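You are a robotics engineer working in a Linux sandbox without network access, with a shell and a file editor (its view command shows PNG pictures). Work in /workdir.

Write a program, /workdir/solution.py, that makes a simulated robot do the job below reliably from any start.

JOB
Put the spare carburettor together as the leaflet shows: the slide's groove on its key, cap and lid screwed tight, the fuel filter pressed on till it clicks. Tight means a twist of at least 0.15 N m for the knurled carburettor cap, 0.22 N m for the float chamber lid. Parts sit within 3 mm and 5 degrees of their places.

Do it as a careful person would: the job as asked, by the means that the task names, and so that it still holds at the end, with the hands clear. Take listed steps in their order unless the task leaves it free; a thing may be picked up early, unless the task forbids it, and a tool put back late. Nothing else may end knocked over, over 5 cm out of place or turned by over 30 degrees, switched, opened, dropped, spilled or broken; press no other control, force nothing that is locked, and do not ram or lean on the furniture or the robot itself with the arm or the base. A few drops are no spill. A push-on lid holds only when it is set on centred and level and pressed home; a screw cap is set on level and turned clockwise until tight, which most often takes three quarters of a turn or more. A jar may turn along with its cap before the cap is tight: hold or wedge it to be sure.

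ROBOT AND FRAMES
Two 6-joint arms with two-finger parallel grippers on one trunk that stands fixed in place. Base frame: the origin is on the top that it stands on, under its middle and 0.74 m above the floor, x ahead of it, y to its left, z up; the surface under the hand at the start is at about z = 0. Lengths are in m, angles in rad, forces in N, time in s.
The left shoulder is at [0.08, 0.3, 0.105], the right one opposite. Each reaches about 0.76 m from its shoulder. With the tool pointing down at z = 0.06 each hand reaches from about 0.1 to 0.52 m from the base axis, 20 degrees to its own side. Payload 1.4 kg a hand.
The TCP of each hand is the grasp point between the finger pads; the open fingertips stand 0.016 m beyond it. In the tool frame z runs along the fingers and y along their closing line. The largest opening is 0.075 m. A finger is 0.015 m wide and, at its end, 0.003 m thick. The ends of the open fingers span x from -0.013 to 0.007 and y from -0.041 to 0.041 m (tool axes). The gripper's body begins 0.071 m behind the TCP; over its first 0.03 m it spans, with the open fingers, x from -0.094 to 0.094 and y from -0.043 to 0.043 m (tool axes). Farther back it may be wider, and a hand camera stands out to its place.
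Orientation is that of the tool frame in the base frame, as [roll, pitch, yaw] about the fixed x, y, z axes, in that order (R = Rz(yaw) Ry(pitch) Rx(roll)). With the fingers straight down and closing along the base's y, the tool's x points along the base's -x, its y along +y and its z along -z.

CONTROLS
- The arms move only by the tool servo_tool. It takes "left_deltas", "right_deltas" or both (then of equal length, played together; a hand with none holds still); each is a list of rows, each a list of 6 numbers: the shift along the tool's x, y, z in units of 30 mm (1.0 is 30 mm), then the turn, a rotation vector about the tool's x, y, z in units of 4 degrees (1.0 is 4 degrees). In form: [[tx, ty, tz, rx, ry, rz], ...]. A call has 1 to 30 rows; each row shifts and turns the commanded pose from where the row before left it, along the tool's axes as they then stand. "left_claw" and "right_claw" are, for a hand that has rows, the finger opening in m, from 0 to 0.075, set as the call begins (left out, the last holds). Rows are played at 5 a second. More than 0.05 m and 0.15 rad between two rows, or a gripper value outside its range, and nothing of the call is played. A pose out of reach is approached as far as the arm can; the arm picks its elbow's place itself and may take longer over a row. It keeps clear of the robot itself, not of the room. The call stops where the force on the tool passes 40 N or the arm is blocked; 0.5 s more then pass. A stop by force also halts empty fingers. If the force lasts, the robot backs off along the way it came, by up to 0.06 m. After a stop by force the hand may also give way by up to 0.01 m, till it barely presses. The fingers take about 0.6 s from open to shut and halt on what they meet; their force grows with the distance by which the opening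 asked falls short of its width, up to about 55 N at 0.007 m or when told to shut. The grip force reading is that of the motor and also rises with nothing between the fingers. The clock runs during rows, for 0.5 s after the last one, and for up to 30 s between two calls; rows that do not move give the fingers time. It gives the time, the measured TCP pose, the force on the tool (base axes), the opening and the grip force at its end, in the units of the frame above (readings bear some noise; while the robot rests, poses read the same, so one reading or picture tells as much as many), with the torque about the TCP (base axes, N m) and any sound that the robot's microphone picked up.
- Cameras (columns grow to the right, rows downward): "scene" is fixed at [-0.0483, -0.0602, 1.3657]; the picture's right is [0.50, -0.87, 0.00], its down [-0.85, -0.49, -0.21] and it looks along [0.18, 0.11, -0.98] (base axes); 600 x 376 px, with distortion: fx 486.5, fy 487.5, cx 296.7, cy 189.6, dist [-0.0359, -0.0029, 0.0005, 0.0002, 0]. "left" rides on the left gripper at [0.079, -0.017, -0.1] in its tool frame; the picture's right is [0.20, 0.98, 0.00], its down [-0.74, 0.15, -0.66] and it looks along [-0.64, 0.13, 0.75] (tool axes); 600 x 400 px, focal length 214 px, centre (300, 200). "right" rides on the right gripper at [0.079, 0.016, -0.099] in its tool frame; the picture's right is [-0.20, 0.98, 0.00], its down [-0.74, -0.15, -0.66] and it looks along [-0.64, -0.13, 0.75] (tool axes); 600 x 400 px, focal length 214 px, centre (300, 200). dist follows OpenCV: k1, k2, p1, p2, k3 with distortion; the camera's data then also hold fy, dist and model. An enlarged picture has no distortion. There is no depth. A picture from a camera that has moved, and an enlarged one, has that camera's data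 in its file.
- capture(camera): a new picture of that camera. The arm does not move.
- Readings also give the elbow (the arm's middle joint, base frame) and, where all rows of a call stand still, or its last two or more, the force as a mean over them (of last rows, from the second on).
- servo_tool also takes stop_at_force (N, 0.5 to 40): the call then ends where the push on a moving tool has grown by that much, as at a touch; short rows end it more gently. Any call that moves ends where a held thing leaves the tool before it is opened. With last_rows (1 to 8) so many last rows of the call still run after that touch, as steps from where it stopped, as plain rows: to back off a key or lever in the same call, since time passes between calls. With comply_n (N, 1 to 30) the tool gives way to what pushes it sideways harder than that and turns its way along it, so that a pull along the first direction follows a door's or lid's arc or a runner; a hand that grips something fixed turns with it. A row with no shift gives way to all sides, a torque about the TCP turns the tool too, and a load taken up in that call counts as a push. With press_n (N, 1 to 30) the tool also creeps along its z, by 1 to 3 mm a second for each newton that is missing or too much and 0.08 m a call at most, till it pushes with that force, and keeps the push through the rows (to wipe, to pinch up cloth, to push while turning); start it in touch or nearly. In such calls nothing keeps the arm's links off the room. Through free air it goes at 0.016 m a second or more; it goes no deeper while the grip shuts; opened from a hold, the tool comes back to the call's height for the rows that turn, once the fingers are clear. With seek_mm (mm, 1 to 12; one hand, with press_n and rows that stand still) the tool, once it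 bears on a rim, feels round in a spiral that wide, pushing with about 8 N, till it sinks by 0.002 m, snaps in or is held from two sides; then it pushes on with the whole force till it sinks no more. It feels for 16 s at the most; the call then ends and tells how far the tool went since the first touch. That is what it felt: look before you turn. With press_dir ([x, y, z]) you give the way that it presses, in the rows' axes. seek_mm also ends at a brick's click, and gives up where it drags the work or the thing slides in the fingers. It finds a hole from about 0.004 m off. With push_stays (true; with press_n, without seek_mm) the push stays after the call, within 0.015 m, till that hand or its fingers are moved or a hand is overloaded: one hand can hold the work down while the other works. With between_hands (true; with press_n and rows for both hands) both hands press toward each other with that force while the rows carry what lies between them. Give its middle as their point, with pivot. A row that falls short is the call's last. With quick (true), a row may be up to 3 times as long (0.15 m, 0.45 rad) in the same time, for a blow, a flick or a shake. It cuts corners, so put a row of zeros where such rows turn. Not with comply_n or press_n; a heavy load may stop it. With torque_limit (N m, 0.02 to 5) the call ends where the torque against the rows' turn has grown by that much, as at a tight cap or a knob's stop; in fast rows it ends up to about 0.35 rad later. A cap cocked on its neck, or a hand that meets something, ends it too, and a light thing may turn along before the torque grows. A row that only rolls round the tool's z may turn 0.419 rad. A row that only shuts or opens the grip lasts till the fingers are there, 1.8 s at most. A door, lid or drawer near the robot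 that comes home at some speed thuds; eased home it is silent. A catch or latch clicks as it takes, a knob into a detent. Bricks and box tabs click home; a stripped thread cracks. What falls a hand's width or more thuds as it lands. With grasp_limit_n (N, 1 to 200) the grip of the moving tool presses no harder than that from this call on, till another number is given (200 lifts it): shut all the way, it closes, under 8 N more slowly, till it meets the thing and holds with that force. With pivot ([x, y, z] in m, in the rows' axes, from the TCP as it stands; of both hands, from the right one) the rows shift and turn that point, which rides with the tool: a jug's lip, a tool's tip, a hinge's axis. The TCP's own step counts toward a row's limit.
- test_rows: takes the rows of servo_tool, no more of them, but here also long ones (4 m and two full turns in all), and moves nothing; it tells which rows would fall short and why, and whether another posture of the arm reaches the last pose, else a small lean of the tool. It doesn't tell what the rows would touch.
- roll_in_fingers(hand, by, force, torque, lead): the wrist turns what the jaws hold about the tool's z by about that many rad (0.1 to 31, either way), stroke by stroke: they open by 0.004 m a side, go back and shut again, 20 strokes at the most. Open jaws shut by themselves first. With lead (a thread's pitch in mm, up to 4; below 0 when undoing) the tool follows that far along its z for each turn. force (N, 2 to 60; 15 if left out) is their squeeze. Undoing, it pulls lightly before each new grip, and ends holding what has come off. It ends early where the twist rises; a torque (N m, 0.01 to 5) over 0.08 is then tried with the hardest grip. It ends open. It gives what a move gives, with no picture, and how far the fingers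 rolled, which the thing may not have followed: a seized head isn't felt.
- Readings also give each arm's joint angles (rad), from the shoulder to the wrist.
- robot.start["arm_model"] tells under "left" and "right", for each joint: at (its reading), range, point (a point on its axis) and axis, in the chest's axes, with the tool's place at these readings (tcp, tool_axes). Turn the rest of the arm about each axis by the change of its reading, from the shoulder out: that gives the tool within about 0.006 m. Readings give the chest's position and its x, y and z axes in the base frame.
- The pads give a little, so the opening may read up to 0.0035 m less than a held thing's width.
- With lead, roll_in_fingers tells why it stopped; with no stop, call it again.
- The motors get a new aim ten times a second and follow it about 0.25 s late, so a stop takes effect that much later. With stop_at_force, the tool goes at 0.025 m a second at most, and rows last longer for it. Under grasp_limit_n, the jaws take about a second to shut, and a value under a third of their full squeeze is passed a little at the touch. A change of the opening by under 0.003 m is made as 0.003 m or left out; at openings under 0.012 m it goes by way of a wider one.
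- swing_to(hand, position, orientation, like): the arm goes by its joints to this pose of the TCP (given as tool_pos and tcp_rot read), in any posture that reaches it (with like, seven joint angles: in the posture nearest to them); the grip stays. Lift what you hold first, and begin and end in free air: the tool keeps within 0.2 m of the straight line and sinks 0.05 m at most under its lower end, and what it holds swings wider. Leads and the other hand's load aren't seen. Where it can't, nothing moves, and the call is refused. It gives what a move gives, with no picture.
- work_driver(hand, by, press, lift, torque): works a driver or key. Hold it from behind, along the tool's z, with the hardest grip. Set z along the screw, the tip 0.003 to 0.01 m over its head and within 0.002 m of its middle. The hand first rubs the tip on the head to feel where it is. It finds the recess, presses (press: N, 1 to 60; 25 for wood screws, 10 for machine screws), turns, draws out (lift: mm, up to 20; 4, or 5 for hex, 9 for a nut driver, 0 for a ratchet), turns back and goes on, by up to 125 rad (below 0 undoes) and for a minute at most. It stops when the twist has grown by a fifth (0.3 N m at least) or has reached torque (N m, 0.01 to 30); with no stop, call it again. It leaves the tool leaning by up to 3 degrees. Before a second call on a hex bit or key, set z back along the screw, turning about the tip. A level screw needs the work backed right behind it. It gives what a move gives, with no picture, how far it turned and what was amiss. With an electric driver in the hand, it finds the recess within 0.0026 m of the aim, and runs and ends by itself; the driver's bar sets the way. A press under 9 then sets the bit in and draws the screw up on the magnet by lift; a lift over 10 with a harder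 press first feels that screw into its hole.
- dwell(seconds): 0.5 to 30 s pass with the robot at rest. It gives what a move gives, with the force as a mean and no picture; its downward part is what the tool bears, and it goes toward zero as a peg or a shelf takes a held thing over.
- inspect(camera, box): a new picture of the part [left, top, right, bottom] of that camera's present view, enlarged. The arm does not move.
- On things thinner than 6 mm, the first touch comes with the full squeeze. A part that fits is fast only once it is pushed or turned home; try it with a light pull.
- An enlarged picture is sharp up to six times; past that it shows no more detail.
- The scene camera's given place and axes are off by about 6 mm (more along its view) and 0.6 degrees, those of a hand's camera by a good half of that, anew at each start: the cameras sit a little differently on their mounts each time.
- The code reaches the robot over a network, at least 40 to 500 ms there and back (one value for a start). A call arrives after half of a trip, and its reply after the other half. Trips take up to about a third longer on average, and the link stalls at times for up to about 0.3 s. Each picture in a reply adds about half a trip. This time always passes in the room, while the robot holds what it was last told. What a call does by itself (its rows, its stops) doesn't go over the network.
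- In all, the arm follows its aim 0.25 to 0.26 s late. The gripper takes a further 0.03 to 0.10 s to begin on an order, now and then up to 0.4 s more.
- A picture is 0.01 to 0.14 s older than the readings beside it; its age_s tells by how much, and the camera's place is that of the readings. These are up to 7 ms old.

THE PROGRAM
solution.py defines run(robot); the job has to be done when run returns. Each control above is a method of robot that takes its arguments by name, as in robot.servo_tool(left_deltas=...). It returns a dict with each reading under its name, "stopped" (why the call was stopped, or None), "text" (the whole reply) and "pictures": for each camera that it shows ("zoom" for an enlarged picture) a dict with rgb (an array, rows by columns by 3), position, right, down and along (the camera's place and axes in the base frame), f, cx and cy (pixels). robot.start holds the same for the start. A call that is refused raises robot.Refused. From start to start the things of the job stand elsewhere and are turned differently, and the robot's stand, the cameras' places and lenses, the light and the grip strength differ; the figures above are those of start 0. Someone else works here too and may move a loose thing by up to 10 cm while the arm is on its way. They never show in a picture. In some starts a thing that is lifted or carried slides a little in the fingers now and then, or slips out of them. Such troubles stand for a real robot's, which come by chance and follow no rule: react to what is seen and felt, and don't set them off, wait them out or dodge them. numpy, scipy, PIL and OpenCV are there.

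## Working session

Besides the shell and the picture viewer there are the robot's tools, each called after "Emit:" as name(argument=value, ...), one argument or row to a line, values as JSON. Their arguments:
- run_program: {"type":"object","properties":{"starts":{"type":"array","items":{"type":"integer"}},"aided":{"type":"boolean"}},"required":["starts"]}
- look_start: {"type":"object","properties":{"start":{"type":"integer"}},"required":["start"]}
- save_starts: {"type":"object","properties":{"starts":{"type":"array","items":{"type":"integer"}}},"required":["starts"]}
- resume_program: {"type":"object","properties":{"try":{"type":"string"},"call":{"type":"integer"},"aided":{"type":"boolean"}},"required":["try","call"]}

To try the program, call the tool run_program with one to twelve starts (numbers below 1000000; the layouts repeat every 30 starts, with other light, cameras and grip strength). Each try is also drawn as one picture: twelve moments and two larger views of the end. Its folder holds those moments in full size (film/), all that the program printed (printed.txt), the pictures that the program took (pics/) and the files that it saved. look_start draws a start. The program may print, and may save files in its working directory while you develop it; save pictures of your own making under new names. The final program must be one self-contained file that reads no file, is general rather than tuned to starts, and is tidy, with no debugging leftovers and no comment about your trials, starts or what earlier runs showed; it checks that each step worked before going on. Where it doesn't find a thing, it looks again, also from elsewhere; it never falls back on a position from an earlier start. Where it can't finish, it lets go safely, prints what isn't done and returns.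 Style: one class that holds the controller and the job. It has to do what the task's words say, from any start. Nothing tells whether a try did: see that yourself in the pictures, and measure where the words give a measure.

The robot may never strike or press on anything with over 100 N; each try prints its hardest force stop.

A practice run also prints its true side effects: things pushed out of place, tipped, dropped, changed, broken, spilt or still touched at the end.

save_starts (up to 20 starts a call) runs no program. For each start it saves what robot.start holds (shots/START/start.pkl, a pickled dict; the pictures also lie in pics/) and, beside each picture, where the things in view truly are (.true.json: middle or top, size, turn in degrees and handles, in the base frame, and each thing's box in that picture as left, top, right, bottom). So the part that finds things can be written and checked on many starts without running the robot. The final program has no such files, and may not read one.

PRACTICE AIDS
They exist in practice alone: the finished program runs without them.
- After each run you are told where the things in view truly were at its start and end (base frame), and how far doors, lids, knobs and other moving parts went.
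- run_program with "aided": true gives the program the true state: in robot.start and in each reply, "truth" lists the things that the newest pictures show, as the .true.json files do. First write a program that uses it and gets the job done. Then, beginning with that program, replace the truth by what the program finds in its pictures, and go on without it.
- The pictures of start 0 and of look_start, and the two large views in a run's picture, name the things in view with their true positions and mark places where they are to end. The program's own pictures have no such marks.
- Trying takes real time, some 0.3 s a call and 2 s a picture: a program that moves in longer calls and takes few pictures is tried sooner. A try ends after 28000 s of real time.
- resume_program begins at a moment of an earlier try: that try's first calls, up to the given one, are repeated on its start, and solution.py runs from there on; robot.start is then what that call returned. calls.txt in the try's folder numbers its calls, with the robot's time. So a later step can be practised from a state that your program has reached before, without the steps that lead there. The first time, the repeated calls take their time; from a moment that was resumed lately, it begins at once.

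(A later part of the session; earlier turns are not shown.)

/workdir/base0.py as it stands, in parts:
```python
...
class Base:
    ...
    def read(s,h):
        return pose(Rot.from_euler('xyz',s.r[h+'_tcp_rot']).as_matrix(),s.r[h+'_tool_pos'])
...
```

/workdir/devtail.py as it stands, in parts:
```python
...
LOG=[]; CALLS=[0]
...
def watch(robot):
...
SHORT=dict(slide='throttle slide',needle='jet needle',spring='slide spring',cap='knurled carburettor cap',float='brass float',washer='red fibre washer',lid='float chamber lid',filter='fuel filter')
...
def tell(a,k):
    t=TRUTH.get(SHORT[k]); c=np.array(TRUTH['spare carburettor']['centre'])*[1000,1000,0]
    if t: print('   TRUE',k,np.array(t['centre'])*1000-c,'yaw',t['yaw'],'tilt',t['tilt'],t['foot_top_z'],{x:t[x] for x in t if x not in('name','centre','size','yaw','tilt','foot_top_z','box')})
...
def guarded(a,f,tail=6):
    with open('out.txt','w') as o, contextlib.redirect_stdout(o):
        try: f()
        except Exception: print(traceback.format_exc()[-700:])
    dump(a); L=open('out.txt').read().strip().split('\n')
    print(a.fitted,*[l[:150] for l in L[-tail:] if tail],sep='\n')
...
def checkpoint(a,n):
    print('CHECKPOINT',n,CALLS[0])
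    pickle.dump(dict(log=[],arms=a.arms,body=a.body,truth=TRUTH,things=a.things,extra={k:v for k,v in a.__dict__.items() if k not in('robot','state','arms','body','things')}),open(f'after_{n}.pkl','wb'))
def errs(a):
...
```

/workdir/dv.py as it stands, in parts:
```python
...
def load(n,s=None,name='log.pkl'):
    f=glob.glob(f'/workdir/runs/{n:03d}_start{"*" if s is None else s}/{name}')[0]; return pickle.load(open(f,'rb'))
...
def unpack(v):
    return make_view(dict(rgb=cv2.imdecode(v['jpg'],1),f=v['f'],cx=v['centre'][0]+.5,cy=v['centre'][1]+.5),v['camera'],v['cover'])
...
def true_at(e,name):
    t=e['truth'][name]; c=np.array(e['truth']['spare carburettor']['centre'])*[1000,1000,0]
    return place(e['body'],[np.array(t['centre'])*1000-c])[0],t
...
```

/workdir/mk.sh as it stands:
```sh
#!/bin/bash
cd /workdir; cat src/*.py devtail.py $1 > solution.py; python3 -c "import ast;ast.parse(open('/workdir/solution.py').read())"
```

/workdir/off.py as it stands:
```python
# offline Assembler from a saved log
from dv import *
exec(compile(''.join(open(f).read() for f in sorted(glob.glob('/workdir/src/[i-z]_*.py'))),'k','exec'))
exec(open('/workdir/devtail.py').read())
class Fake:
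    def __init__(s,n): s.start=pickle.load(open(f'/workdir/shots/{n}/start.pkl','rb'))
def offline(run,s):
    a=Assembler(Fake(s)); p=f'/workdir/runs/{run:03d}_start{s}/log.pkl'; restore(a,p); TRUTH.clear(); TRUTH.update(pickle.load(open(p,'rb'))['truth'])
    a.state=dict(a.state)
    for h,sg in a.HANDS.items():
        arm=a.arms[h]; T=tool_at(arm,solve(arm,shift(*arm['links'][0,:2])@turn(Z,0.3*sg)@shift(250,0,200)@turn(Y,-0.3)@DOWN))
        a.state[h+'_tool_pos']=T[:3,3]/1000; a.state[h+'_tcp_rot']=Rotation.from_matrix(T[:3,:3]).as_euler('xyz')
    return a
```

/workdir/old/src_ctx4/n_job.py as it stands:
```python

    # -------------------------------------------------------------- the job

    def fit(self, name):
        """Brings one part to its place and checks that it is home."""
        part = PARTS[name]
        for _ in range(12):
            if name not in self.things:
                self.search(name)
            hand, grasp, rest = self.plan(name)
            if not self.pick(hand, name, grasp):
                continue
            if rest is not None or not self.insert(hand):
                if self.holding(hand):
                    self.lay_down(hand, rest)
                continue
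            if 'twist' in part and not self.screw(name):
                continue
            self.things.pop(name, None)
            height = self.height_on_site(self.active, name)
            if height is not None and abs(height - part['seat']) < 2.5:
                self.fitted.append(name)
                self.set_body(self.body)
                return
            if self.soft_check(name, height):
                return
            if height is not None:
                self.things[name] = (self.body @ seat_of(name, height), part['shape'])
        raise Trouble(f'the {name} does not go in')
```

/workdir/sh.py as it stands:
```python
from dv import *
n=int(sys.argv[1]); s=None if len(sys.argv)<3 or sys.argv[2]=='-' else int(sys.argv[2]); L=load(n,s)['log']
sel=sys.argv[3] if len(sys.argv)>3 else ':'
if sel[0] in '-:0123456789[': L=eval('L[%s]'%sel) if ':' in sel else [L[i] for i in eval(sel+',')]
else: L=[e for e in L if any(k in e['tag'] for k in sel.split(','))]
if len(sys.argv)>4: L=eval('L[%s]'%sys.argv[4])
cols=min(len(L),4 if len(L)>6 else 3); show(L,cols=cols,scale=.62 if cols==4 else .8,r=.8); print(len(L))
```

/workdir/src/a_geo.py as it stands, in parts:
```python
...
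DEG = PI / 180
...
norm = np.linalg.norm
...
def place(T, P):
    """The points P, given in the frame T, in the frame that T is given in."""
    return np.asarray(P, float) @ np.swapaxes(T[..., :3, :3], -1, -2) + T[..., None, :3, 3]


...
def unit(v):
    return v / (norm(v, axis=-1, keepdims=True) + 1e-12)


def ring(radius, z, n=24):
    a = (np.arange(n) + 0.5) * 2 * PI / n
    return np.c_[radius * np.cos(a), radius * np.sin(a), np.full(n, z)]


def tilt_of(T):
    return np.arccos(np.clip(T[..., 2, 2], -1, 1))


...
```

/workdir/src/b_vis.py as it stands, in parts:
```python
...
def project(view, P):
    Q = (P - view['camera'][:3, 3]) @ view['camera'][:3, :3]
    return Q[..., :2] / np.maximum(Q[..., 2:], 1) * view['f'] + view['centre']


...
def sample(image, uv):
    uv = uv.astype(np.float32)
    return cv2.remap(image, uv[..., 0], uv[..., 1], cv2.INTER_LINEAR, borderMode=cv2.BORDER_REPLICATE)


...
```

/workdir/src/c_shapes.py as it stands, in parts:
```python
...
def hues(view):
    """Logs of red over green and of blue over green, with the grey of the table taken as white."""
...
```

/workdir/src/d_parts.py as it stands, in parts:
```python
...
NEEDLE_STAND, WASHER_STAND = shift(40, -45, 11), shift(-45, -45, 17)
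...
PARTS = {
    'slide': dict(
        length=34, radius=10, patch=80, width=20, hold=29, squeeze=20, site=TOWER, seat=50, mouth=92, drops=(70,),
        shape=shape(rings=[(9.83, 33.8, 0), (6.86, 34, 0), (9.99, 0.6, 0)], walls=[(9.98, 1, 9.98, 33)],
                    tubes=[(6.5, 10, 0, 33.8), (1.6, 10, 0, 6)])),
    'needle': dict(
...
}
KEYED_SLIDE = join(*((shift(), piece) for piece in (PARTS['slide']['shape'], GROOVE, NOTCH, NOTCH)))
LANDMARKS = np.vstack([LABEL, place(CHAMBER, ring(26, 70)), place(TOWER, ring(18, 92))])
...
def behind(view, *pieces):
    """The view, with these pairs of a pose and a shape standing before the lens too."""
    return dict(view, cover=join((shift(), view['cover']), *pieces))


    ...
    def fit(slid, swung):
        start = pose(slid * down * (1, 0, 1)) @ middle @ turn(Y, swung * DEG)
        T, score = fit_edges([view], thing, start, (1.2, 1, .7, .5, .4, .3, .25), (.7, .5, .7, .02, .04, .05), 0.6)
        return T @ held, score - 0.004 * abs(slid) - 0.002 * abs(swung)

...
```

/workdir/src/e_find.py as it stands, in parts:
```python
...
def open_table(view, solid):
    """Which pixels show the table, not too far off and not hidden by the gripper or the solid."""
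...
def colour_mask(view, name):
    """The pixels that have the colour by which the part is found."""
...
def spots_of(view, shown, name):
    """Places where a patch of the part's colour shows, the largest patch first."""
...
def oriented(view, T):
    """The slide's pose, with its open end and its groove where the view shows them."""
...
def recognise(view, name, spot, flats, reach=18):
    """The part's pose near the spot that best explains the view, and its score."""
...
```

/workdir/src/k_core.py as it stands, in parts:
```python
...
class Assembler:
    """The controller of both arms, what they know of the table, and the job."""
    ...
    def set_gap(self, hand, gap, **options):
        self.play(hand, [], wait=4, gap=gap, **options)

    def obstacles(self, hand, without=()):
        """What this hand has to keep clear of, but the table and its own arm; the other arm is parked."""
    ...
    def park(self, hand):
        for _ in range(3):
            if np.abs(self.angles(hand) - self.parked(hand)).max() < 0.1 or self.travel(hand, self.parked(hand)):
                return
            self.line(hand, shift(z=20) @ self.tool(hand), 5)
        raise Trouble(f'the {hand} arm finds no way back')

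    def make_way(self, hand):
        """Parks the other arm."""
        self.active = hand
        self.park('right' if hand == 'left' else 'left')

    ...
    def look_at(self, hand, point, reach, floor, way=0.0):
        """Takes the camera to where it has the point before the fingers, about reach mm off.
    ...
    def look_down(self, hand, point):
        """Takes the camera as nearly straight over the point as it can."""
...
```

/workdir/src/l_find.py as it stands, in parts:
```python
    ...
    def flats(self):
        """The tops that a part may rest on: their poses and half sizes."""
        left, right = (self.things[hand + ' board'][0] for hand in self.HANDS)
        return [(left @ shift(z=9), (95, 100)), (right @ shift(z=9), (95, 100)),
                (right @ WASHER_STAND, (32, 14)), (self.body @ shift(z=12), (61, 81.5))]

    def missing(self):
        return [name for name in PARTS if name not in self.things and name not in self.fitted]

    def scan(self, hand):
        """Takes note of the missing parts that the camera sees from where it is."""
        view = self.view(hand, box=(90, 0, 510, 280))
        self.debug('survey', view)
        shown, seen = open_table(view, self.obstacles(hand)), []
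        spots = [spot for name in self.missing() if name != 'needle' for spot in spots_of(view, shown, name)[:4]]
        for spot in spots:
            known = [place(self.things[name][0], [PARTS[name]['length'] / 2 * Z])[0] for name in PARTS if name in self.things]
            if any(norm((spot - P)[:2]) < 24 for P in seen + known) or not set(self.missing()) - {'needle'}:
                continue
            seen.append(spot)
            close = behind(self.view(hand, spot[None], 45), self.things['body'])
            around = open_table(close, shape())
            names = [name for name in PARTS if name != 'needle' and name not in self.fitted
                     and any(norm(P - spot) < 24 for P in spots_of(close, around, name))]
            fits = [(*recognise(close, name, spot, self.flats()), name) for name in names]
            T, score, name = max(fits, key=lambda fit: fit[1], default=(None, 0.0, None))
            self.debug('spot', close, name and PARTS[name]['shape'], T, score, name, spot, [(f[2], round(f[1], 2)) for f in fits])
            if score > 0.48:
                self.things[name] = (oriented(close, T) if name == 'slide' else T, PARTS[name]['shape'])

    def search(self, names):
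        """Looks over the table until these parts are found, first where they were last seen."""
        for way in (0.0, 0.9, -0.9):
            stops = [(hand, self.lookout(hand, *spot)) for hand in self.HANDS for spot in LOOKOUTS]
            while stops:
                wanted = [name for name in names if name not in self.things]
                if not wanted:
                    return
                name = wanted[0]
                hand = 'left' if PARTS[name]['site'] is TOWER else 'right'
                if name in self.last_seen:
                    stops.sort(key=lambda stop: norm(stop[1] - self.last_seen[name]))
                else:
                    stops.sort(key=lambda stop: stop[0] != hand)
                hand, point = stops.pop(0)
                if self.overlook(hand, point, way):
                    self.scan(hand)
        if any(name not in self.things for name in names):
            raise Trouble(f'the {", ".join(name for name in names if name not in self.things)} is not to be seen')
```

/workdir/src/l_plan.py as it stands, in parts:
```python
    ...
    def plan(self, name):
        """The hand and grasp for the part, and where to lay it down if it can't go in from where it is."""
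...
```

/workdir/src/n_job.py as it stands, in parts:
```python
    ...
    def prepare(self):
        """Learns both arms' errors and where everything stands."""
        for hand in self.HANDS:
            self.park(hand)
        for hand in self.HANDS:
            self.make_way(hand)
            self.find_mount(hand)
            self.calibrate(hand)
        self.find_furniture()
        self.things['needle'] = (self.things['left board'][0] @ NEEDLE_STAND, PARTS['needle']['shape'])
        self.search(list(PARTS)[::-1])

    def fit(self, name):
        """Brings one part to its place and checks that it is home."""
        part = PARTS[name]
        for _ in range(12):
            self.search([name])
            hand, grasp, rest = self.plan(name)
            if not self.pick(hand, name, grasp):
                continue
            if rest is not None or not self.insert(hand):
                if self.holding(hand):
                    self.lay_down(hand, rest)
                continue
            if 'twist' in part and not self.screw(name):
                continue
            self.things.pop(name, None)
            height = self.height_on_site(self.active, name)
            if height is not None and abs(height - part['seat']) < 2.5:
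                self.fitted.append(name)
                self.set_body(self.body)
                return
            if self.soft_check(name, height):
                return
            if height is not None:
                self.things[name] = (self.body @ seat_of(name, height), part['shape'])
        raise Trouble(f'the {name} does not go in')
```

```bash
cd /workdir && for s in 3 5 7 2; do echo == $s; grep -v " body " runs/025_start$s/out.txt | cut -c1-170; done
```

```text
== 3
  194 #77 furniture 6 [array([277.9 , 309.89,   6.52]), array([ 274.26, -247.12,    0.92]), array([473.48,  22.  ,  -1.99])]
  194 #77 wide
  194 #77 wide
  194 #77 wide
  194 #77 wide
  194 #77 wide
  194 #77 wide
  203 #80 survey
  203 #81 spot 0.78 float [ 382.41 -113.81   15.  ] [('slide', np.float64(0.34)), ('cap', np.float64(0.47)), ('float', np.float64(0.78)), ('lid', np.float64(0.2))]
  203 #82 spot 0.10 washer [ 257.03 -293.67   15.  ] [('washer', np.float64(0.1))]
  203 #83 spot 0.00 None [ 417.12 -272.11   15.  ] []
  203 #84 spot 0.00 None [ 544.07 -218.37   15.  ] []
  211 #86 survey
  211 #87 spot 0.44 cap [185.98   4.84  15.  ] [('slide', np.float64(0.43)), ('cap', np.float64(0.44)), ('float', np.float64(0.3)), ('lid', np.float64(0.41))]
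  211 #88 spot 0.00 None [390.19 -28.55  15.  ] []
  211 #89 spot 0.21 filter [ 408.23 -259.07   15.  ] [('filter', np.float64(0.21))]
  217 #91 survey
  217 #92 spot 0.27 float [186.94   4.64  15.  ] [('slide', np.float64(0.21)), ('cap', np.float64(0.26)), ('float', np.float64(0.27)), ('lid', np.float64(0.26))]
  217 #93 spot 0.64 lid [ 139.45 -160.75   15.  ] [('slide', np.float64(0.32)), ('cap', np.float64(0.24)), ('float', np.float64(0.2)), ('lid', np.float64(0.64)), ('filter
  217 #94 spot 0.28 washer [ 235.16 -315.21   15.  ] [('washer', np.float64(0.28))]
  217 #95 spot 0.28 washer [ 231.46 -273.96   15.  ] [('washer', np.float64(0.28))]
  217 #96 spot 0.17 washer [ 210.09 -294.77   15.  ] [('washer', np.float64(0.17))]
  217 #97 spot 0.31 washer [ 256.65 -293.02   15.  ] [('washer', np.float64(0.31))]
  217 #98 spot 0.72 filter [ 413.84 -272.59   15.  ] [('filter', np.float64(0.72))]
  217 #99 spot 0.00 None [ 460.12 -156.4    15.  ] []
  217 #100 spot 0.00 None [ 323.2  -130.51   15.  ] []
  232 #103 survey
  239 #105 survey
  239 #106 spot 0.76 slide [400.54 292.66  15.  ] [('slide', np.float64(0.76)), ('cap', np.float64(0.3)), ('float', np.float64(0.26)), ('lid', np.float64(0.25))]
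  239 #107 spot 0.61 cap [383.53 147.61  15.  ] [('slide', np.float64(0.33)), ('cap', np.float64(0.61)), ('float', np.float64(0.36)), ('lid', np.float64(0.17))]
  239 #108 spot 0.61 spring [417.34 264.24  15.  ] [('spring', np.float64(0.61))]
  248 #110 survey
  252 #112 survey
  258 #114 survey
  258 #115 spot 0.36 washer [ 233.07 -310.83   15.  ] [('washer', np.float64(0.36))]
  258 #116 spot 0.29 washer [ 240.48 -272.49   15.  ] [('washer', np.float64(0.29))]
  258 #117 spot 0.00 None [ 212.27 -293.15   15.  ] []
  258 #118 spot 0.38 washer [ 257.17 -291.42   15.  ] [('washer', np.float64(0.38))]
  265 #120 survey
  265 #121 spot 0.35 washer [ 232.99 -272.99   15.  ] [('washer', np.float64(0.35))]
  265 #122 spot 0.30 washer [ 222.38 -314.87   15.  ] [('washer', np.float64(0.3))]
  265 #123 spot 0.27 washer [ 209.73 -293.56   15.  ] [('washer', np.float64(0.27))]
  265 #124 spot 0.43 washer [ 255.72 -293.17   15.  ] [('washer', np.float64(0.43))]
  276 #127 survey
  288 #131 survey
  293 #133 survey
  293 #134 spot 0.48 washer [ 228.53 -277.58   15.  ] [('washer', np.float64(0.48))]
  293 #135 spot 0.00 None [ 255.93 -295.65   15.  ] []
  298 #137 survey
  307 #140 survey
  314 #142 survey
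  320 #144 survey
  323 #146 survey
  329 #148 survey
  334 #150 survey
  343 #153 survey
  356 #157 survey
  356 #158 spot 0.13 washer [ 240.21 -270.66   15.  ] [('washer', np.float64(0.13))]
  356 #159 spot 0.16 washer [ 255.19 -292.25   15.  ] [('washer', np.float64(0.16))]
  362 #161 survey
  366 #163 survey
  374 #166 survey
  374 #167 spot 0.33 washer [ 231.7  -310.59   15.  ] [('washer', np.float64(0.33))]
  374 #168 spot 0.32 washer [ 237.86 -271.07   15.  ] [('washer', np.float64(0.32))]
  374 #169 spot 0.26 washer [ 256.95 -290.01   15.  ] [('washer', np.float64(0.26))]
  374 #170 spot 0.20 washer [ 211.87 -292.25   15.  ] [('washer', np.float64(0.2))]
  383 #172 survey
  389 #174 survey
  393 #176 survey
  398 #178 survey
  398 #179 spot 0.30 washer [ 231.28 -315.03   15.  ] [('washer', np.float64(0.3))]
  398 #180 spot 0.27 washer [ 234.42 -270.75   15.  ] [('washer', np.float64(0.27))]
  398 #181 spot 0.19 washer [ 210.14 -291.57   15.  ] [('washer', np.float64(0.19))]
  398 #182 spot 0.30 washer [ 256.97 -291.48   15.  ] [('washer', np.float64(0.3))]
  406 #184 survey
  406 #185 spot 0.77 washer [ 234.52 -311.5    15.  ] [('washer', np.float64(0.77))]
ERRS 185 []
CHECKPOINT prepare 185
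== 5
  200 #78 furniture 6 [array([261.03, 304.63,   8.11]), array([ 274.48, -275.31,   -2.09]), array([472.07, -38.  ,  -1.99])]
  200 #78 wide
  200 #78 wide
  200 #78 wide
  200 #78 wide
  200 #78 wide
  200 #78 wide
  208 #81 survey
  208 #82 spot 0.74 float [ 343.96 -282.65   15.  ] [('slide', np.float64(0.35)), ('cap', np.float64(0.47)), ('float', np.float64(0.74)), ('lid', np.float64(0.16))]
  208 #83 spot 0.06 washer [ 252.1 -320.5   15. ] [('washer', np.float64(0.06))]
  208 #84 spot 0.70 filter [ 332.6  -134.61   15.  ] [('filter', np.float64(0.7))]
  216 #86 survey
  216 #87 spot 0.54 lid [172.86 -11.44  15.  ] [('slide', np.float64(0.4)), ('cap', np.float64(0.54)), ('float', np.float64(0.36)), ('lid', np.float64(0.54))]
  216 #88 spot 0.54 cap [210.3  259.91  15.  ] [('slide', np.float64(0.33)), ('cap', np.float64(0.54)), ('float', np.float64(0.29)), ('lid', np.float64(0.16))]
  216 #89 spot 0.79 spring [271.96 142.97  15.  ] [('spring', np.float64(0.79))]
  224 #91 survey
  224 #92 spot 0.24 washer [ 229.14 -340.97   15.  ] [('washer', np.float64(0.24))]
  224 #93 spot 0.22 washer [ 228.2  -300.79   15.  ] [('washer', np.float64(0.22))]
  224 #94 spot 0.24 washer [ 205.69 -319.51   15.  ] [('washer', np.float64(0.24))]
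  224 #95 spot 0.31 washer [ 251.68 -320.6    15.  ] [('washer', np.float64(0.31))]
  234 #98 survey
  241 #100 survey
  241 #101 spot 0.71 slide [439.36 244.66  15.  ] [('slide', np.float64(0.71)), ('cap', np.float64(0.28)), ('float', np.float64(0.23)), ('lid', np.float64(0.21))]
  248 #103 survey
  252 #105 survey
  258 #107 survey
  258 #108 spot 0.69 washer [ 227.7  -336.37   15.  ] [('washer', np.float64(0.69))]
ERRS 108 ['cap [ 0.  5. -2.] tilt 0/0', 'lid [ 37. 358.  23.] tilt 88/0']
CHECKPOINT prepare 108
== 7
  173 #72 furniture 6 [array([324.57, 183.14,   2.64]), array([ 348.67, -349.02,    2.54]), array([476.5 , -14.  ,  -1.99])]
  173 #72 wide
  173 #72 wide
  173 #72 wide
  173 #72 wide
  173 #72 wide
  173 #72 wide
  182 #75 survey
  182 #76 spot 0.35 washer [ 304.55 -378.07   15.  ] [('washer', np.float64(0.35))]
  182 #77 spot 0.27 washer [ 307.24 -416.62   15.  ] [('washer', np.float64(0.27))]
  182 #78 spot 0.16 washer [ 284.36 -399.     15.  ] [('washer', np.float64(0.16))]
  182 #79 spot 0.27 washer [ 330.5  -398.06   15.  ] [('washer', np.float64(0.27))]
  182 #80 spot 0.00 None [ 277.13 -220.59   15.  ] []
  189 #82 survey
  189 #83 spot 0.29 cap [224.64 -92.58  15.  ] [('slide', np.float64(0.25)), ('cap', np.float64(0.29)), ('float', np.float64(0.24)), ('lid', np.float64(0.27))]
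  189 #84 spot 0.66 slide [211.78 320.34  15.  ] [('slide', np.float64(0.66)), ('cap', np.float64(0.44)), ('float', np.float64(0.29)), ('lid', np.float64(0.21))]
  189 #85 spot 0.56 spring [244.33 149.9   15.  ] [('spring', np.float64(0.56))]
  189 #86 spot 0.72 filter [ 274.09 -218.4    15.  ] [('filter', np.float64(0.72))]
  196 #88 survey
  196 #89 spot 0.27 cap [224.69 -93.28  15.  ] [('slide', np.float64(0.2)), ('cap', np.float64(0.27)), ('float', np.float64(0.2)), ('lid', np.float64(0.2))]
  196 #90 spot 0.65 lid [ 191.84 -301.11   15.  ] [('slide', np.float64(0.3)), ('cap', np.float64(0.22)), ('float', np.float64(0.18)), ('lid', np.float64(0.65))]
  206 #93 survey
  206 #94 spot 0.74 float [ 195.43 -454.48   15.  ] [('slide', np.float64(0.35)), ('cap', np.float64(0.43)), ('float', np.float64(0.74)), ('lid', np.float64(0.18))]
  206 #95 spot 0.68 washer [ 303.93 -378.43   15.  ] [('washer', np.float64(0.68))]
  206 #96 spot 0.77 washer [ 329.   -395.27   15.  ] [('washer', np.float64(0.77))]
  214 #99 survey
  214 #100 spot 0.65 cap [415.67 230.34  15.  ] [('slide', np.float64(0.37)), ('cap', np.float64(0.65)), ('lid', np.float64(0.2))]
ERRS 100 ['spring [ 2. 11. -7.] tilt 105/0']
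CHECKPOINT prepare 100
== 2
  204 #74 furniture 6 [array([285.14, 273.19,   1.28]), array([ 275.1 , -269.87,   -1.29]), array([440.71,  28.  ,  -5.97])]
  204 #74 wide
  204 #74 wide
  204 #74 wide
  204 #74 wide
  204 #74 wide
  204 #74 wide
  213 #77 survey
  213 #78 spot 0.77 float [ 365.02 -130.06   15.  ] [('slide', np.float64(0.38)), ('cap', np.float64(0.46)), ('float', np.float64(0.77)), ('lid', np.float64(0.21))]
  213 #79 spot 0.11 washer [ 255.78 -315.28   15.  ] [('washer', np.float64(0.11))]
  213 #80 spot 0.00 None [ 523.49 -218.12   15.  ] []
  221 #82 survey
  221 #83 spot 0.42 cap [178.2   -0.12  15.  ] [('slide', np.float64(0.28)), ('cap', np.float64(0.42)), ('float', np.float64(0.3)), ('lid', np.float64(0.36))]
  221 #84 spot 0.63 lid [ 224.93 -162.26   15.  ] [('slide', np.float64(0.26)), ('cap', np.float64(0.19)), ('float', np.float64(0.21)), ('lid', np.float64(0.63))]
  221 #85 spot 0.72 spring [312.53 112.5   15.  ] [('spring', np.float64(0.72))]
  221 #86 spot 0.00 None [380.01 -22.31  15.  ] []
  230 #88 survey
  230 #89 spot 0.36 slide [178.77  -0.18  15.  ] [('slide', np.float64(0.36)), ('cap', np.float64(0.27)), ('float', np.float64(0.26)), ('lid', np.float64(0.24))]
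  230 #90 spot 0.17 washer [ 233.39 -336.08   15.  ] [('washer', np.float64(0.17))]
  230 #91 spot 0.29 washer [ 230.15 -295.62   15.  ] [('washer', np.float64(0.29))]
  230 #92 spot 0.16 washer [ 209.52 -315.19   15.  ] [('washer', np.float64(0.16))]
  230 #93 spot 0.30 washer [ 256.17 -315.31   15.  ] [('washer', np.float64(0.3))]
  230 #94 spot 0.18 filter [ 411.3  -148.51   15.  ] [('filter', np.float64(0.18))]
  230 #95 spot 0.00 None [ 320.92 -129.29   15.  ] []
  230 #96 spot 0.00 None [ 150.68 -262.85   15.  ] []
  244 #98 survey
  251 #100 survey
  257 #102 survey
  260 #104 survey
  260 #105 spot 0.00 None [ 599.53 -233.29   15.  ] []
  268 #107 survey
  268 #108 spot 0.33 washer [ 235.97 -295.68   15.  ] [('washer', np.float64(0.33))]
  268 #109 spot 0.49 washer [ 233.   -331.55   15.  ] [('washer', np.float64(0.49))]
  268 #110 spot 0.50 washer [ 258.71 -314.49   15.  ] [('washer', np.float64(0.5))]
  274 #112 survey
  274 #113 spot 0.00 None [ 141.31 -271.68   15.  ] []
  274 #114 spot 0.00 None [ 105.8  -391.07   15.  ] []
  274 #115 spot 0.00 None [ 221.21 -490.8    15.  ] []
  274 #116 spot 0.00 None [  62.24 -497.48   15.  ] []
  285 #119 survey
  285 #120 spot 0.39 slide [177.61  -0.78  15.  ] [('slide', np.float64(0.39)), ('cap', np.float64(0.26)), ('float', np.float64(0.26)), ('lid', np.float64(0.24))]
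  285 #121 spot 0.00 None [132.28 344.34  15.  ] []
  285 #122 spot 0.00 None [ 95.65 213.11  15.  ] []
  300 #126 survey
  300 #127 spot 0.58 slide [427.04 417.72  15.  ] [('slide', np.float64(0.58)), ('cap', np.float64(0.26)), ('float', np.float64(0.21)), ('lid', np.float64(0.2))]
  300 #128 spot 0.58 cap [439.05 343.27  15.  ] [('slide', np.float64(0.3)), ('cap', np.float64(0.58)), ('lid', np.float64(0.16))]
  300 #129 spot 0.00 None [444.78 570.28  15.  ] []
  308 #131 survey
  308 #132 spot 0.00 None [439.93  83.74  15.  ] []
  308 #133 spot 0.62 filter [ 147.14 -258.84   15.  ] [('filter', np.float64(0.62))]
ERRS 133 ['spring [4. 4. 0.] tilt 1/0', 'washer [ 4. -4. -1.] tilt 9/0']
CHECKPOINT prepare 133
```

```bash
cd /workdir && cat >> src/e_find.py <<'E'


def colour_share(view, name, T):
    """How much of the part's middle shows its own colour."""
    red, blue = hues(view)
    grey = np.abs(red) + np.abs(blue) < 0.3
    mask = colour_mask(view, name) if name in ('slide', 'spring', 'float', 'washer') else grey
    _, inner, outer, bottom, top = max(PARTS[name]['shape']['tubes'], key=lambda tube: tube[2] * (tube[4] - tube[3]))
    P = np.vstack([ring(outer - 1.8, z) for z in np.linspace(bottom + 1, top - 1, 4)])
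    return sample(np.float32(mask), project(view, place(T, P))[None]).mean()
E
cat > t29.py <<'E'
from off import *
R={}
for s in range(8):
    D=load(25,s); 
    for e in D['log']:
        if e['tag']=='spot' and e['rest'][1] and e['rest'][0]>.35:
            n=e['rest'][1]; v=unpack(e['view']); p,t=true_at(dict(e,truth=D['truth']),SHORT[n]); c=place(e['T'],[PARTS[n]['length']/2*Z])[0]
            eye=v['camera'][:3,3]
            R.setdefault(n,[]).append('%d:%.2f/%.2f/%d%s'%(s,e['rest'][0],colour_share(v,n,e['T']),np.degrees(np.arccos(unit(eye-c)[2])),'' if norm(c-p)<9 else '(FALSE)'))
for n,r in R.items(): print(n,*r)
E
python3 t29.py; python3 sh.py 25 2 spot
```

```text
lid 0:0.60/0.91/33 0:0.39/0.10/19(FALSE) 1:0.61/1.00/19 2:0.63/1.00/12 3:0.64/1.00/11 4:0.60/0.99/45 5:0.54/0.14/25(FALSE) 6:0.54/0.98/29 7:0.65/1.00/23
filter 0:0.66/1.00/47 1:0.80/1.00/36 2:0.62/1.00/57 3:0.72/1.00/48 4:0.77/1.00/23 5:0.70/1.00/29 6:0.63/1.00/59 7:0.72/1.00/27
float 0:0.81/0.91/19 1:0.82/0.87/19 2:0.77/1.00/37 3:0.78/0.99/40 4:0.76/0.90/26 4:0.40/0.53/36(FALSE) 5:0.74/1.00/17 6:0.81/0.90/21 6:0.40/0.57/38(FALSE) 7:0.74/1.00/12
slide 0:0.37/0.62/46(FALSE) 0:0.38/0.64/37(FALSE) 0:0.77/0.70/13 1:0.36/0.66/52(FALSE) 1:0.75/1.00/24 2:0.36/0.49/42(FALSE) 2:0.39/0.44/25(FALSE) 2:0.58/0.94/41 3:0.76/0.99/61 4:0.38/0.61/48(FALSE) 4:0.71/0.94/55 5:0.71/0.94/59 6:0.85/1.00/34 7:0.66/0.95/63
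washer 0:0.69/1.00/36 1:0.38/0.72/34 1:0.47/0.58/30 1:0.79/1.00/28 2:0.49/0.62/25 2:0.50/0.75/26 3:0.36/0.52/20 3:0.38/0.46/20(FALSE) 3:0.43/0.64/24 3:0.48/1.00/59 3:0.77/0.88/29 4:0.39/0.58/32 4:0.74/0.83/32 5:0.69/0.88/17 6:0.71/1.00/36 7:0.68/0.79/19 7:0.77/0.75/19
cap 0:0.61/0.88/26 1:0.45/0.02/34(FALSE) 1:0.45/0.91/56 1:0.56/0.90/56 2:0.42/0.06/29(FALSE) 2:0.58/0.93/37 3:0.44/0.08/28(FALSE) 3:0.61/0.89/50 4:0.66/0.91/41 5:0.54/0.65/56 6:0.52/0.73/35 7:0.65/0.74/35
spring 0:0.42/0.68/28 0:0.48/0.78/41 1:0.71/0.74/58 2:0.72/0.89/50 3:0.61/0.90/60 4:0.73/0.83/58 5:0.79/0.89/48 6:0.71/0.99/28 7:0.56/0.62/52(FALSE)
31
```

View /workdir/v/a.png

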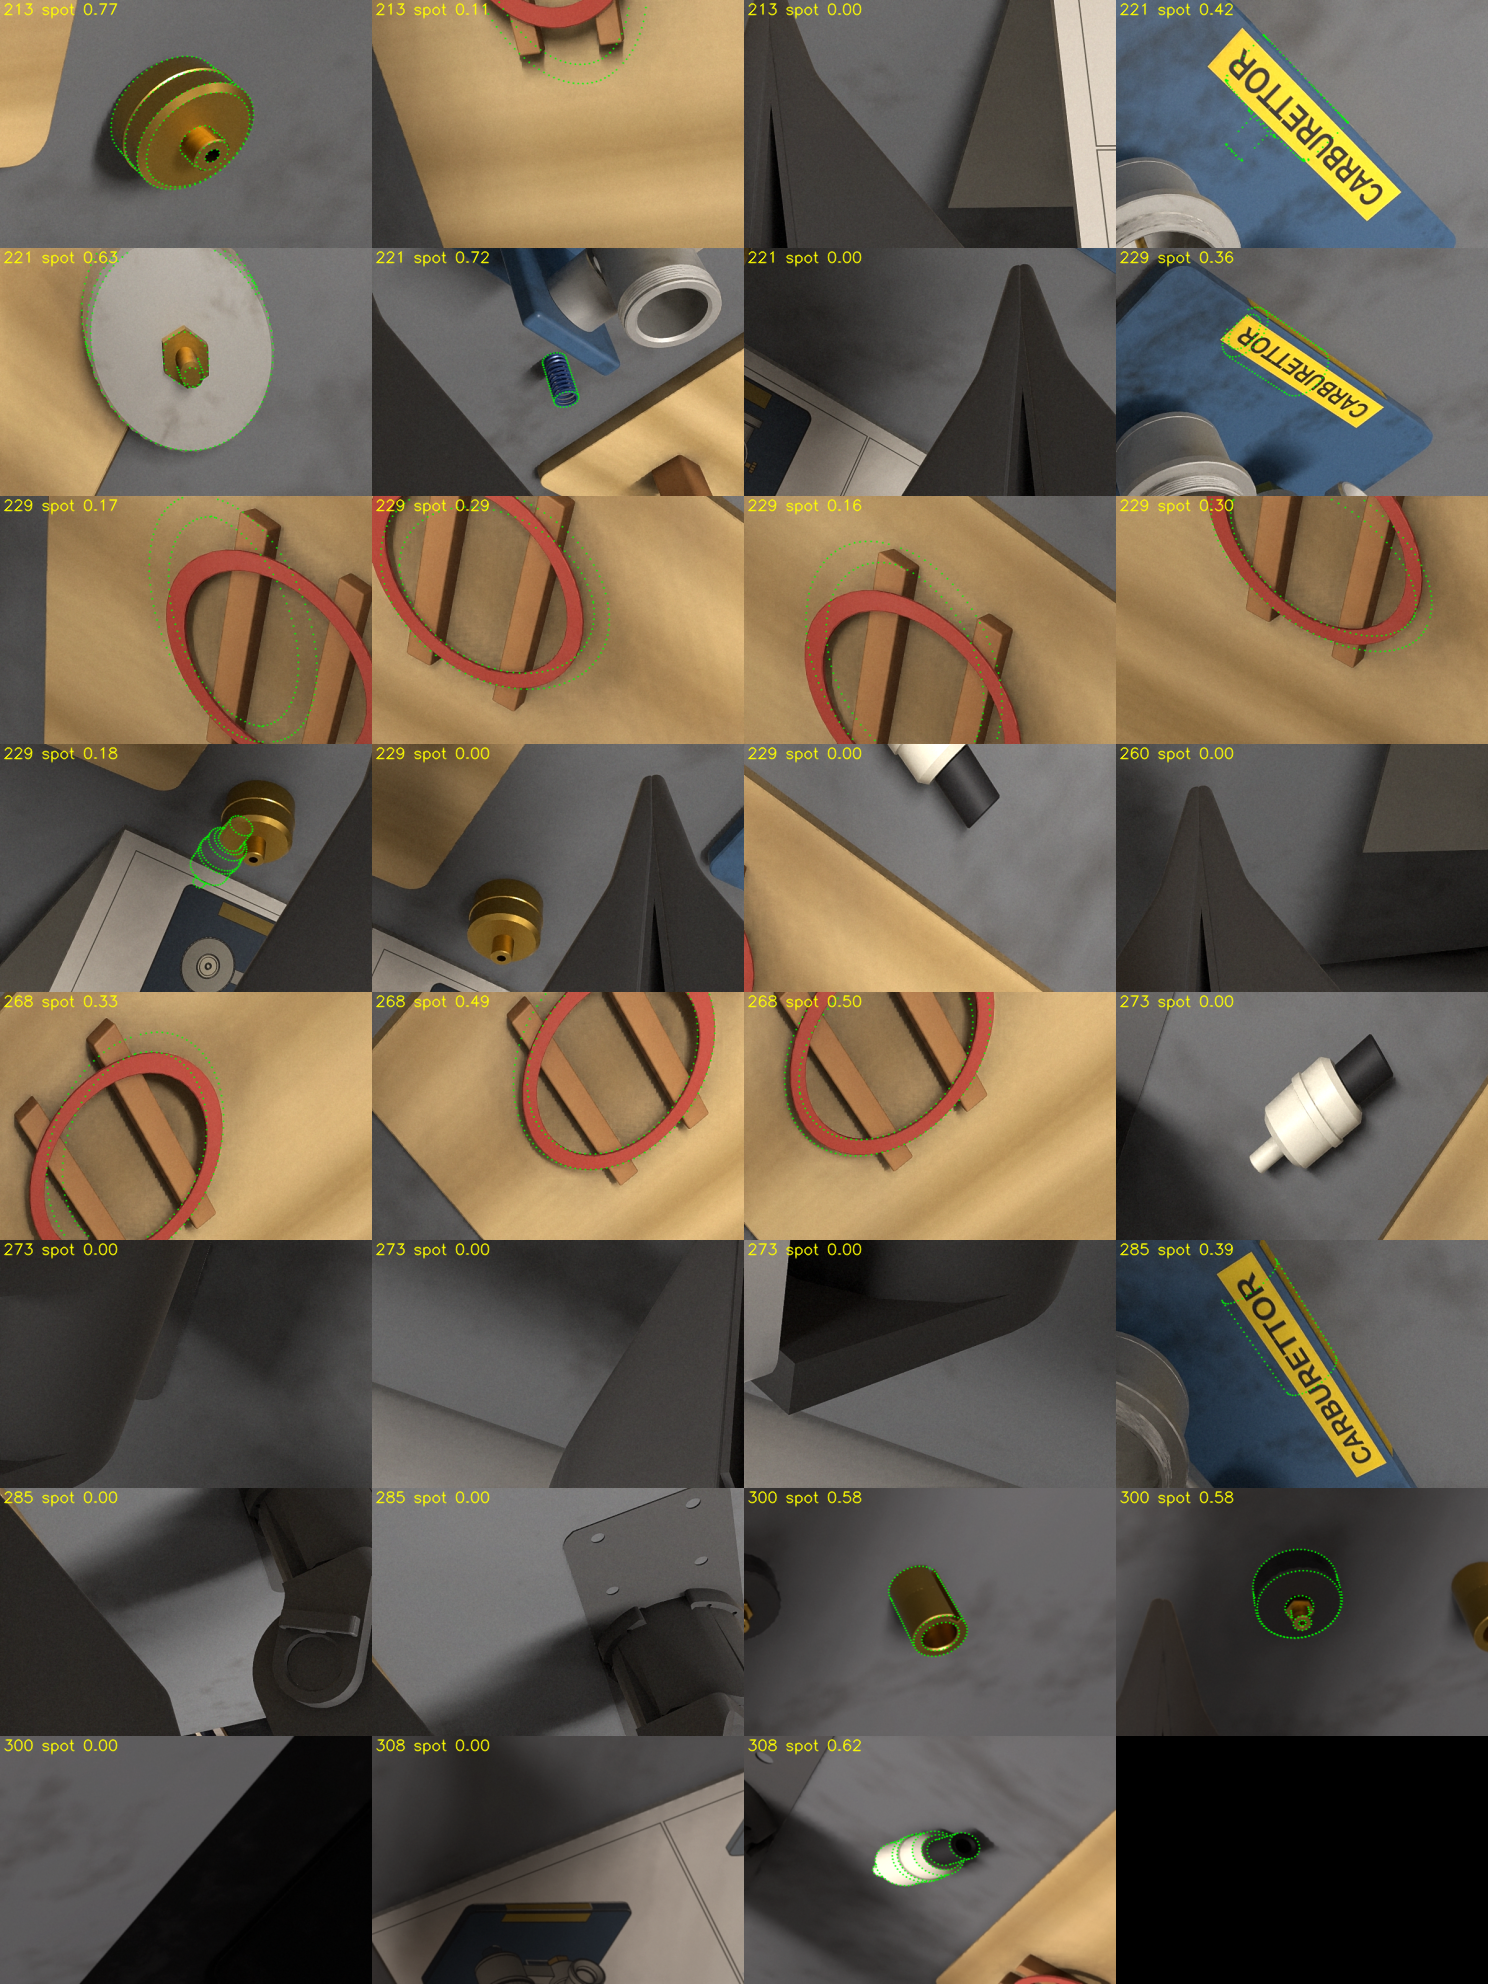

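```bash
cd /workdir && python3 - <<'E'
p='src/l_find.py'; s=open(p).read()
old=s[s.index("    def scan(self, hand):"):s.index("    def search(self, names):")]
s=s.replace(old,'''    def middle(self, name):
        return place(self.things[name][0], [PARTS[name]['length'] / 2 * Z])[0]

    def identify(self, hand, spot, names, reach=18):
        """Takes note of the one of these parts that shows at the spot, if any does."""
        view = behind(self.view(hand, spot[None], reach + 30), self.things['body'])
        fits = [(*recognise(view, name, spot, self.flats(), reach), name) for name in names]
        fits = [(T, score, name) for T, score, name in fits if colour_share(view, name, T) > 0.45]
        T, score, name = max(fits, key=lambda fit: fit[1], default=(None, 0.0, None))
        self.debug('spot', view, name and PARTS[name]['shape'], T, score, name, spot, T is not None and tilt_of(T) / DEG)
        if score > 0.46:
            self.things[name] = (oriented(view, T) if name == 'slide' else T, PARTS[name]['shape'])

    def scan(self, hand):
        """Takes note of the missing parts that the camera sees from where it is."""
        view = self.view(hand, box=(90, 0, 510, 280))
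        self.debug('survey', view)
        shown = open_table(view, self.obstacles(hand, ('right stands',)))
        seen = list(place(self.body, np.linspace((-51, -35, 13), (-51, 35, 13), 5)))
        for name in PARTS:
            for spot in spots_of(view, shown, name)[:5] if name in self.missing() and name != 'needle' else ():
                known = seen + [self.middle(other) for other in PARTS if other in self.things]
                if name in self.missing() and norm((np.array(known) - spot)[:, :2], axis=1).min() > 18:
                    seen.append(spot)
                    self.identify(hand, spot, [n for n in BRASS if n not in self.fitted] if name in BRASS else [name])

    def examine(self, name):
        """Looks at the part from above to be sure how it lies; if it isn't there, it is forgotten."""
        spot = self.last_seen[name] = self.middle(name)
        hand = 'left' if spot[1] > self.body[1, 3] else 'right'
        if name == 'needle' and tilt_of(self.things[name][0]) < 0.3:
            return True
        self.make_way(hand)
        self.set_gap(hand, 0)
        if self.look_down(hand, np.r_[spot[:2], 45]) or self.look_at(hand, spot, 90, 55):
            del self.things[name]
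            self.identify(hand, spot, [name])
        return name in self.things

''')
open(p,'w').write(s)
p='src/d_parts.py'; s=open(p).read()
s=s.replace("KEYED_SLIDE = join","BRASS = 'slide', 'cap', 'float', 'lid'\nKEYED_SLIDE = join")
open(p,'w').write(s)
p='src/n_job.py'; s=open(p).read()
s=s.replace("""        self.search(list(PARTS)[::-1])""","""        self.things['washer'] = (self.things['right board'][0] @ WASHER_STAND, PARTS['washer']['shape'])
        self.search(list(PARTS)[::-1])""")
s=s.replace("""            hand, grasp, rest = self.plan(name)
""","""            if not self.examine(name):
                continue
            hand, grasp, rest = self.plan(name)
""")
open(p,'w').write(s)
E
cat > x9.py <<'E'
def run(robot):
    a=Assembler(watch(robot))
    def f():
        try: a.prepare()
        finally: errs(a)
        checkpoint(a,'prepare'); del LOG[:]
        for n in PARTS:
            print('=======',n); a.fit(n); tell(a,n); checkpoint(a,n)
        for h in a.HANDS: a.park(h)
    guarded(a,f,2)
E
./mk.sh x9.py
```

```text
(no output)
```

Emit:
run_program(
  starts=[4,5,6,7],
  aided=true,
)

```text
start 4: the program ran to its end; ended at 6184 s after 5298 calls; force stops 0; side effects: none; picture: runs/026_start4/film.png
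truly, at the start (base frame, m): spare carburettor middle [0.285, 0.077, 0.046], turned -90.0 degrees; throttle slide middle [0.411, 0.209, 0.017], turned 27.0 degrees; jet needle middle [0.385, 0.297, 0.033], turned -90.0 degrees; slide spring middle [0.223, 0.287, 0.013], turned -99.0 degrees; brass float middle [0.266, -0.058, 0.018], turned -120.0 degrees; red fibre washer middle [0.273, -0.251, 0.018], turned -84.0 degrees; knurled carburettor cap middle [0.468, 0.38, 0.013], turned 13.0 degrees; float chamber lid middle [0.486, -0.221, 0.013], turned 141.0 degrees; fuel filter middle [0.305, -0.326, 0.01], turned 47.0 degrees; slide parts board middle [0.345, 0.342, 0.023], turned -90.0 degrees; float parts board middle [0.313, -0.202, 0.01], turned -84.0 degrees; carburettor leaflet middle [0.609, 0.089, 0.133], turned -95.0 degrees
truly, at the end (base frame, m): spare carburettor middle [0.287, 0.078, 0.046], turned -88.0 degrees; jet needle middle [0.287, 0.108, 0.054], turned -99.0 degrees; red fibre washer middle [0.288, 0.045, 0.063], turned 87.0 degrees; knurled carburettor cap middle [0.286, 0.108, 0.096], turned 32.0 degrees; float chamber lid middle [0.288, 0.046, 0.076], turned 123.0 degrees; fuel filter middle [0.293, -0.332, 0.01], turned 137.0 degrees; float parts board middle [0.313, -0.202, 0.01], turned -84.0 degrees; slide parts board middle [0.346, 0.342, 0.023], turned -90.0 degrees; carburettor leaflet middle [0.609, 0.089, 0.133], turned -95.0 degrees
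['slide', 'needle', 'spring', 'cap', 'float', 'washer', 'lid']
    raise Trouble(f'the {name} does not go in')
<run_path>.Trouble: the filter does not go in

start 5: the program ran to its end; ended at 1063 s after 525 calls; force stops 0; side effects: cb gasket broken; picture: runs/026_start5/film.png
truly, at the start (base frame, m): spare carburettor middle [0.235, -0.023, 0.046], turned -90.0 degrees; throttle slide middle [0.436, 0.229, 0.017], turned -179.0 degrees; slide spring middle [0.278, 0.133, 0.013], turned -108.0 degrees; brass float middle [0.362, -0.291, 0.027], turned -7.0 degrees; red fibre washer middle [0.25, -0.333, 0.018], turned -90.0 degrees; knurled carburettor cap middle [0.21, 0.222, 0.022], turned 114.0 degrees; float chamber lid middle [0.155, -0.4, 0.013], turned -92.0 degrees; fuel filter middle [0.35, -0.149, 0.01], turned -64.0 degrees; float parts board middle [0.295, -0.288, 0.01], turned -90.0 degrees; slide parts board middle [0.261, 0.291, 0.023], turned -80.0 degrees; carburettor leaflet middle [0.576, -0.042, 0.133], turned -89.0 degrees
truly, at the end (base frame, m): spare carburettor middle [0.235, -0.023, 0.046], turned -90.0 degrees; throttle slide middle [0.235, 0.007, 0.067], turned -89.0 degrees; brass float middle [0.235, -0.055, 0.05], turned 18.0 degrees; red fibre washer middle [0.235, -0.055, 0.063], turned -133.0 degrees; knurled carburettor cap middle [0.235, 0.007, 0.096], turned 64.0 degrees; float chamber lid middle [0.126, -0.478, 0.013], turned -89.0 degrees; fuel filter middle [0.35, -0.149, 0.01], turned -64.0 degrees; slide parts board middle [0.261, 0.291, 0.023], turned -80.0 degrees; float parts board middle [0.295, -0.288, 0.01], turned -90.0 degrees
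['slide', 'needle', 'spring', 'cap', 'float', 'washer']
    raise Trouble(f'the {name} does not go in')
<run_path>.Trouble: the lid does not go in

start 6: the program ran to its end; ended at 8164 s after 5534 calls; force stops 1, the hardest at 40 N; side effects: cb gasket broken; picture: runs/026_start6/film.png
truly, at the start (base frame, m): spare carburettor middle [0.285, 0.027, 0.046], turned -90.0 degrees; throttle slide middle [0.325, 0.398, 0.026], turned 42.0 degrees; jet needle middle [0.364, 0.303, 0.033], turned -87.0 degrees; slide spring middle [0.349, 0.341, 0.022], turned 41.0 degrees; brass float middle [0.266, -0.381, 0.018], turned 174.0 degrees; red fibre washer middle [0.3, -0.283, 0.018], turned -90.0 degrees; knurled carburettor cap middle [0.405, 0.32, 0.022], turned -109.0 degrees; float chamber lid middle [0.391, -0.229, 0.022], turned -105.0 degrees; fuel filter middle [0.22, -0.278, 0.01], turned 101.0 degrees; float parts board middle [0.345, -0.238, 0.01], turned -90.0 degrees; slide parts board middle [0.322, 0.346, 0.023], turned -87.0 degrees; carburettor leaflet middle [0.586, -0.101, 0.133], turned -94.0 degrees
truly, at the end (base frame, m): spare carburettor middle [0.278, 0.013, 0.046], turned -94.0 degrees; throttle slide middle [0.281, 0.043, 0.067], turned -95.0 degrees; jet needle middle [0.281, 0.044, 0.054], turned -67.0 degrees; slide spring middle [0.281, 0.044, 0.079], turned 48.0 degrees; knurled carburettor cap middle [0.281, 0.043, 0.096], turned 93.0 degrees; float chamber lid middle [0.276, -0.019, 0.076], turned -119.0 degrees; fuel filter middle [0.221, -0.272, 0.01], turned -167.0 degrees; float parts board middle [0.345, -0.238, 0.01], turned -90.0 degrees; slide parts board middle [0.322, 0.346, 0.023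], turned -87.0 degrees; carburettor leaflet middle [0.586, -0.101, 0.133], turned -94.0 degrees
['slide', 'needle', 'spring', 'cap', 'float', 'washer', 'lid']
    raise Trouble(f'the {name} does not go in')
<run_path>.Trouble: the filter does not go in

start 7: the program ran to its end; ended at 3427 s after 2430 calls; force stops 0; side effects: none; picture: runs/026_start7/film.png
truly, at the start (base frame, m): spare carburettor middle [0.285, -0.073, 0.046], turned -90.0 degrees; throttle slide middle [0.24, 0.342, 0.017], turned -25.0 degrees; jet needle middle [0.385, 0.147, 0.033], turned -90.0 degrees; slide spring middle [0.263, 0.16, 0.022], turned -13.0 degrees; brass float middle [0.186, -0.429, 0.018], turned 72.0 degrees; red fibre washer middle [0.3, -0.383, 0.018], turned -90.0 degrees; knurled carburettor cap middle [0.428, 0.237, 0.022], turned 18.0 degrees; float chamber lid middle [0.19, -0.283, 0.013], turned 50.0 degrees; fuel filter middle [0.28, -0.208, 0.01], turned -29.0 degrees; float parts board middle [0.345, -0.338, 0.01], turned -90.0 degrees; slide parts board middle [0.345, 0.192, 0.023], turned -90.0 degrees; carburettor leaflet middle [0.583, -0.018, 0.133], turned -94.0 degrees
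truly, at the end (base frame, m): spare carburettor middle [0.287, -0.073, 0.046], turned -91.0 degrees; knurled carburettor cap middle [0.288, -0.043, 0.096], turned -3.0 degrees; float chamber lid middle [0.287, -0.105, 0.076], turned 18.0 degrees; fuel filter middle [0.28, -0.208, 0.01], turned -29.0 degrees; float parts board middle [0.345, -0.338, 0.01], turned -90.0 degrees; slide parts board middle [0.345, 0.192, 0.023], turned -90.0 degrees; carburettor leaflet middle [0.583, -0.018, 0.133], turned -94.0 degrees
['slide', 'needle', 'spring', 'cap', 'float', 'washer']
    raise Trouble(f'the {", ".join(name for name in names if name not in self.things)} is not to be seen')
<run_path>.Trouble: the lid is not to be seen
```

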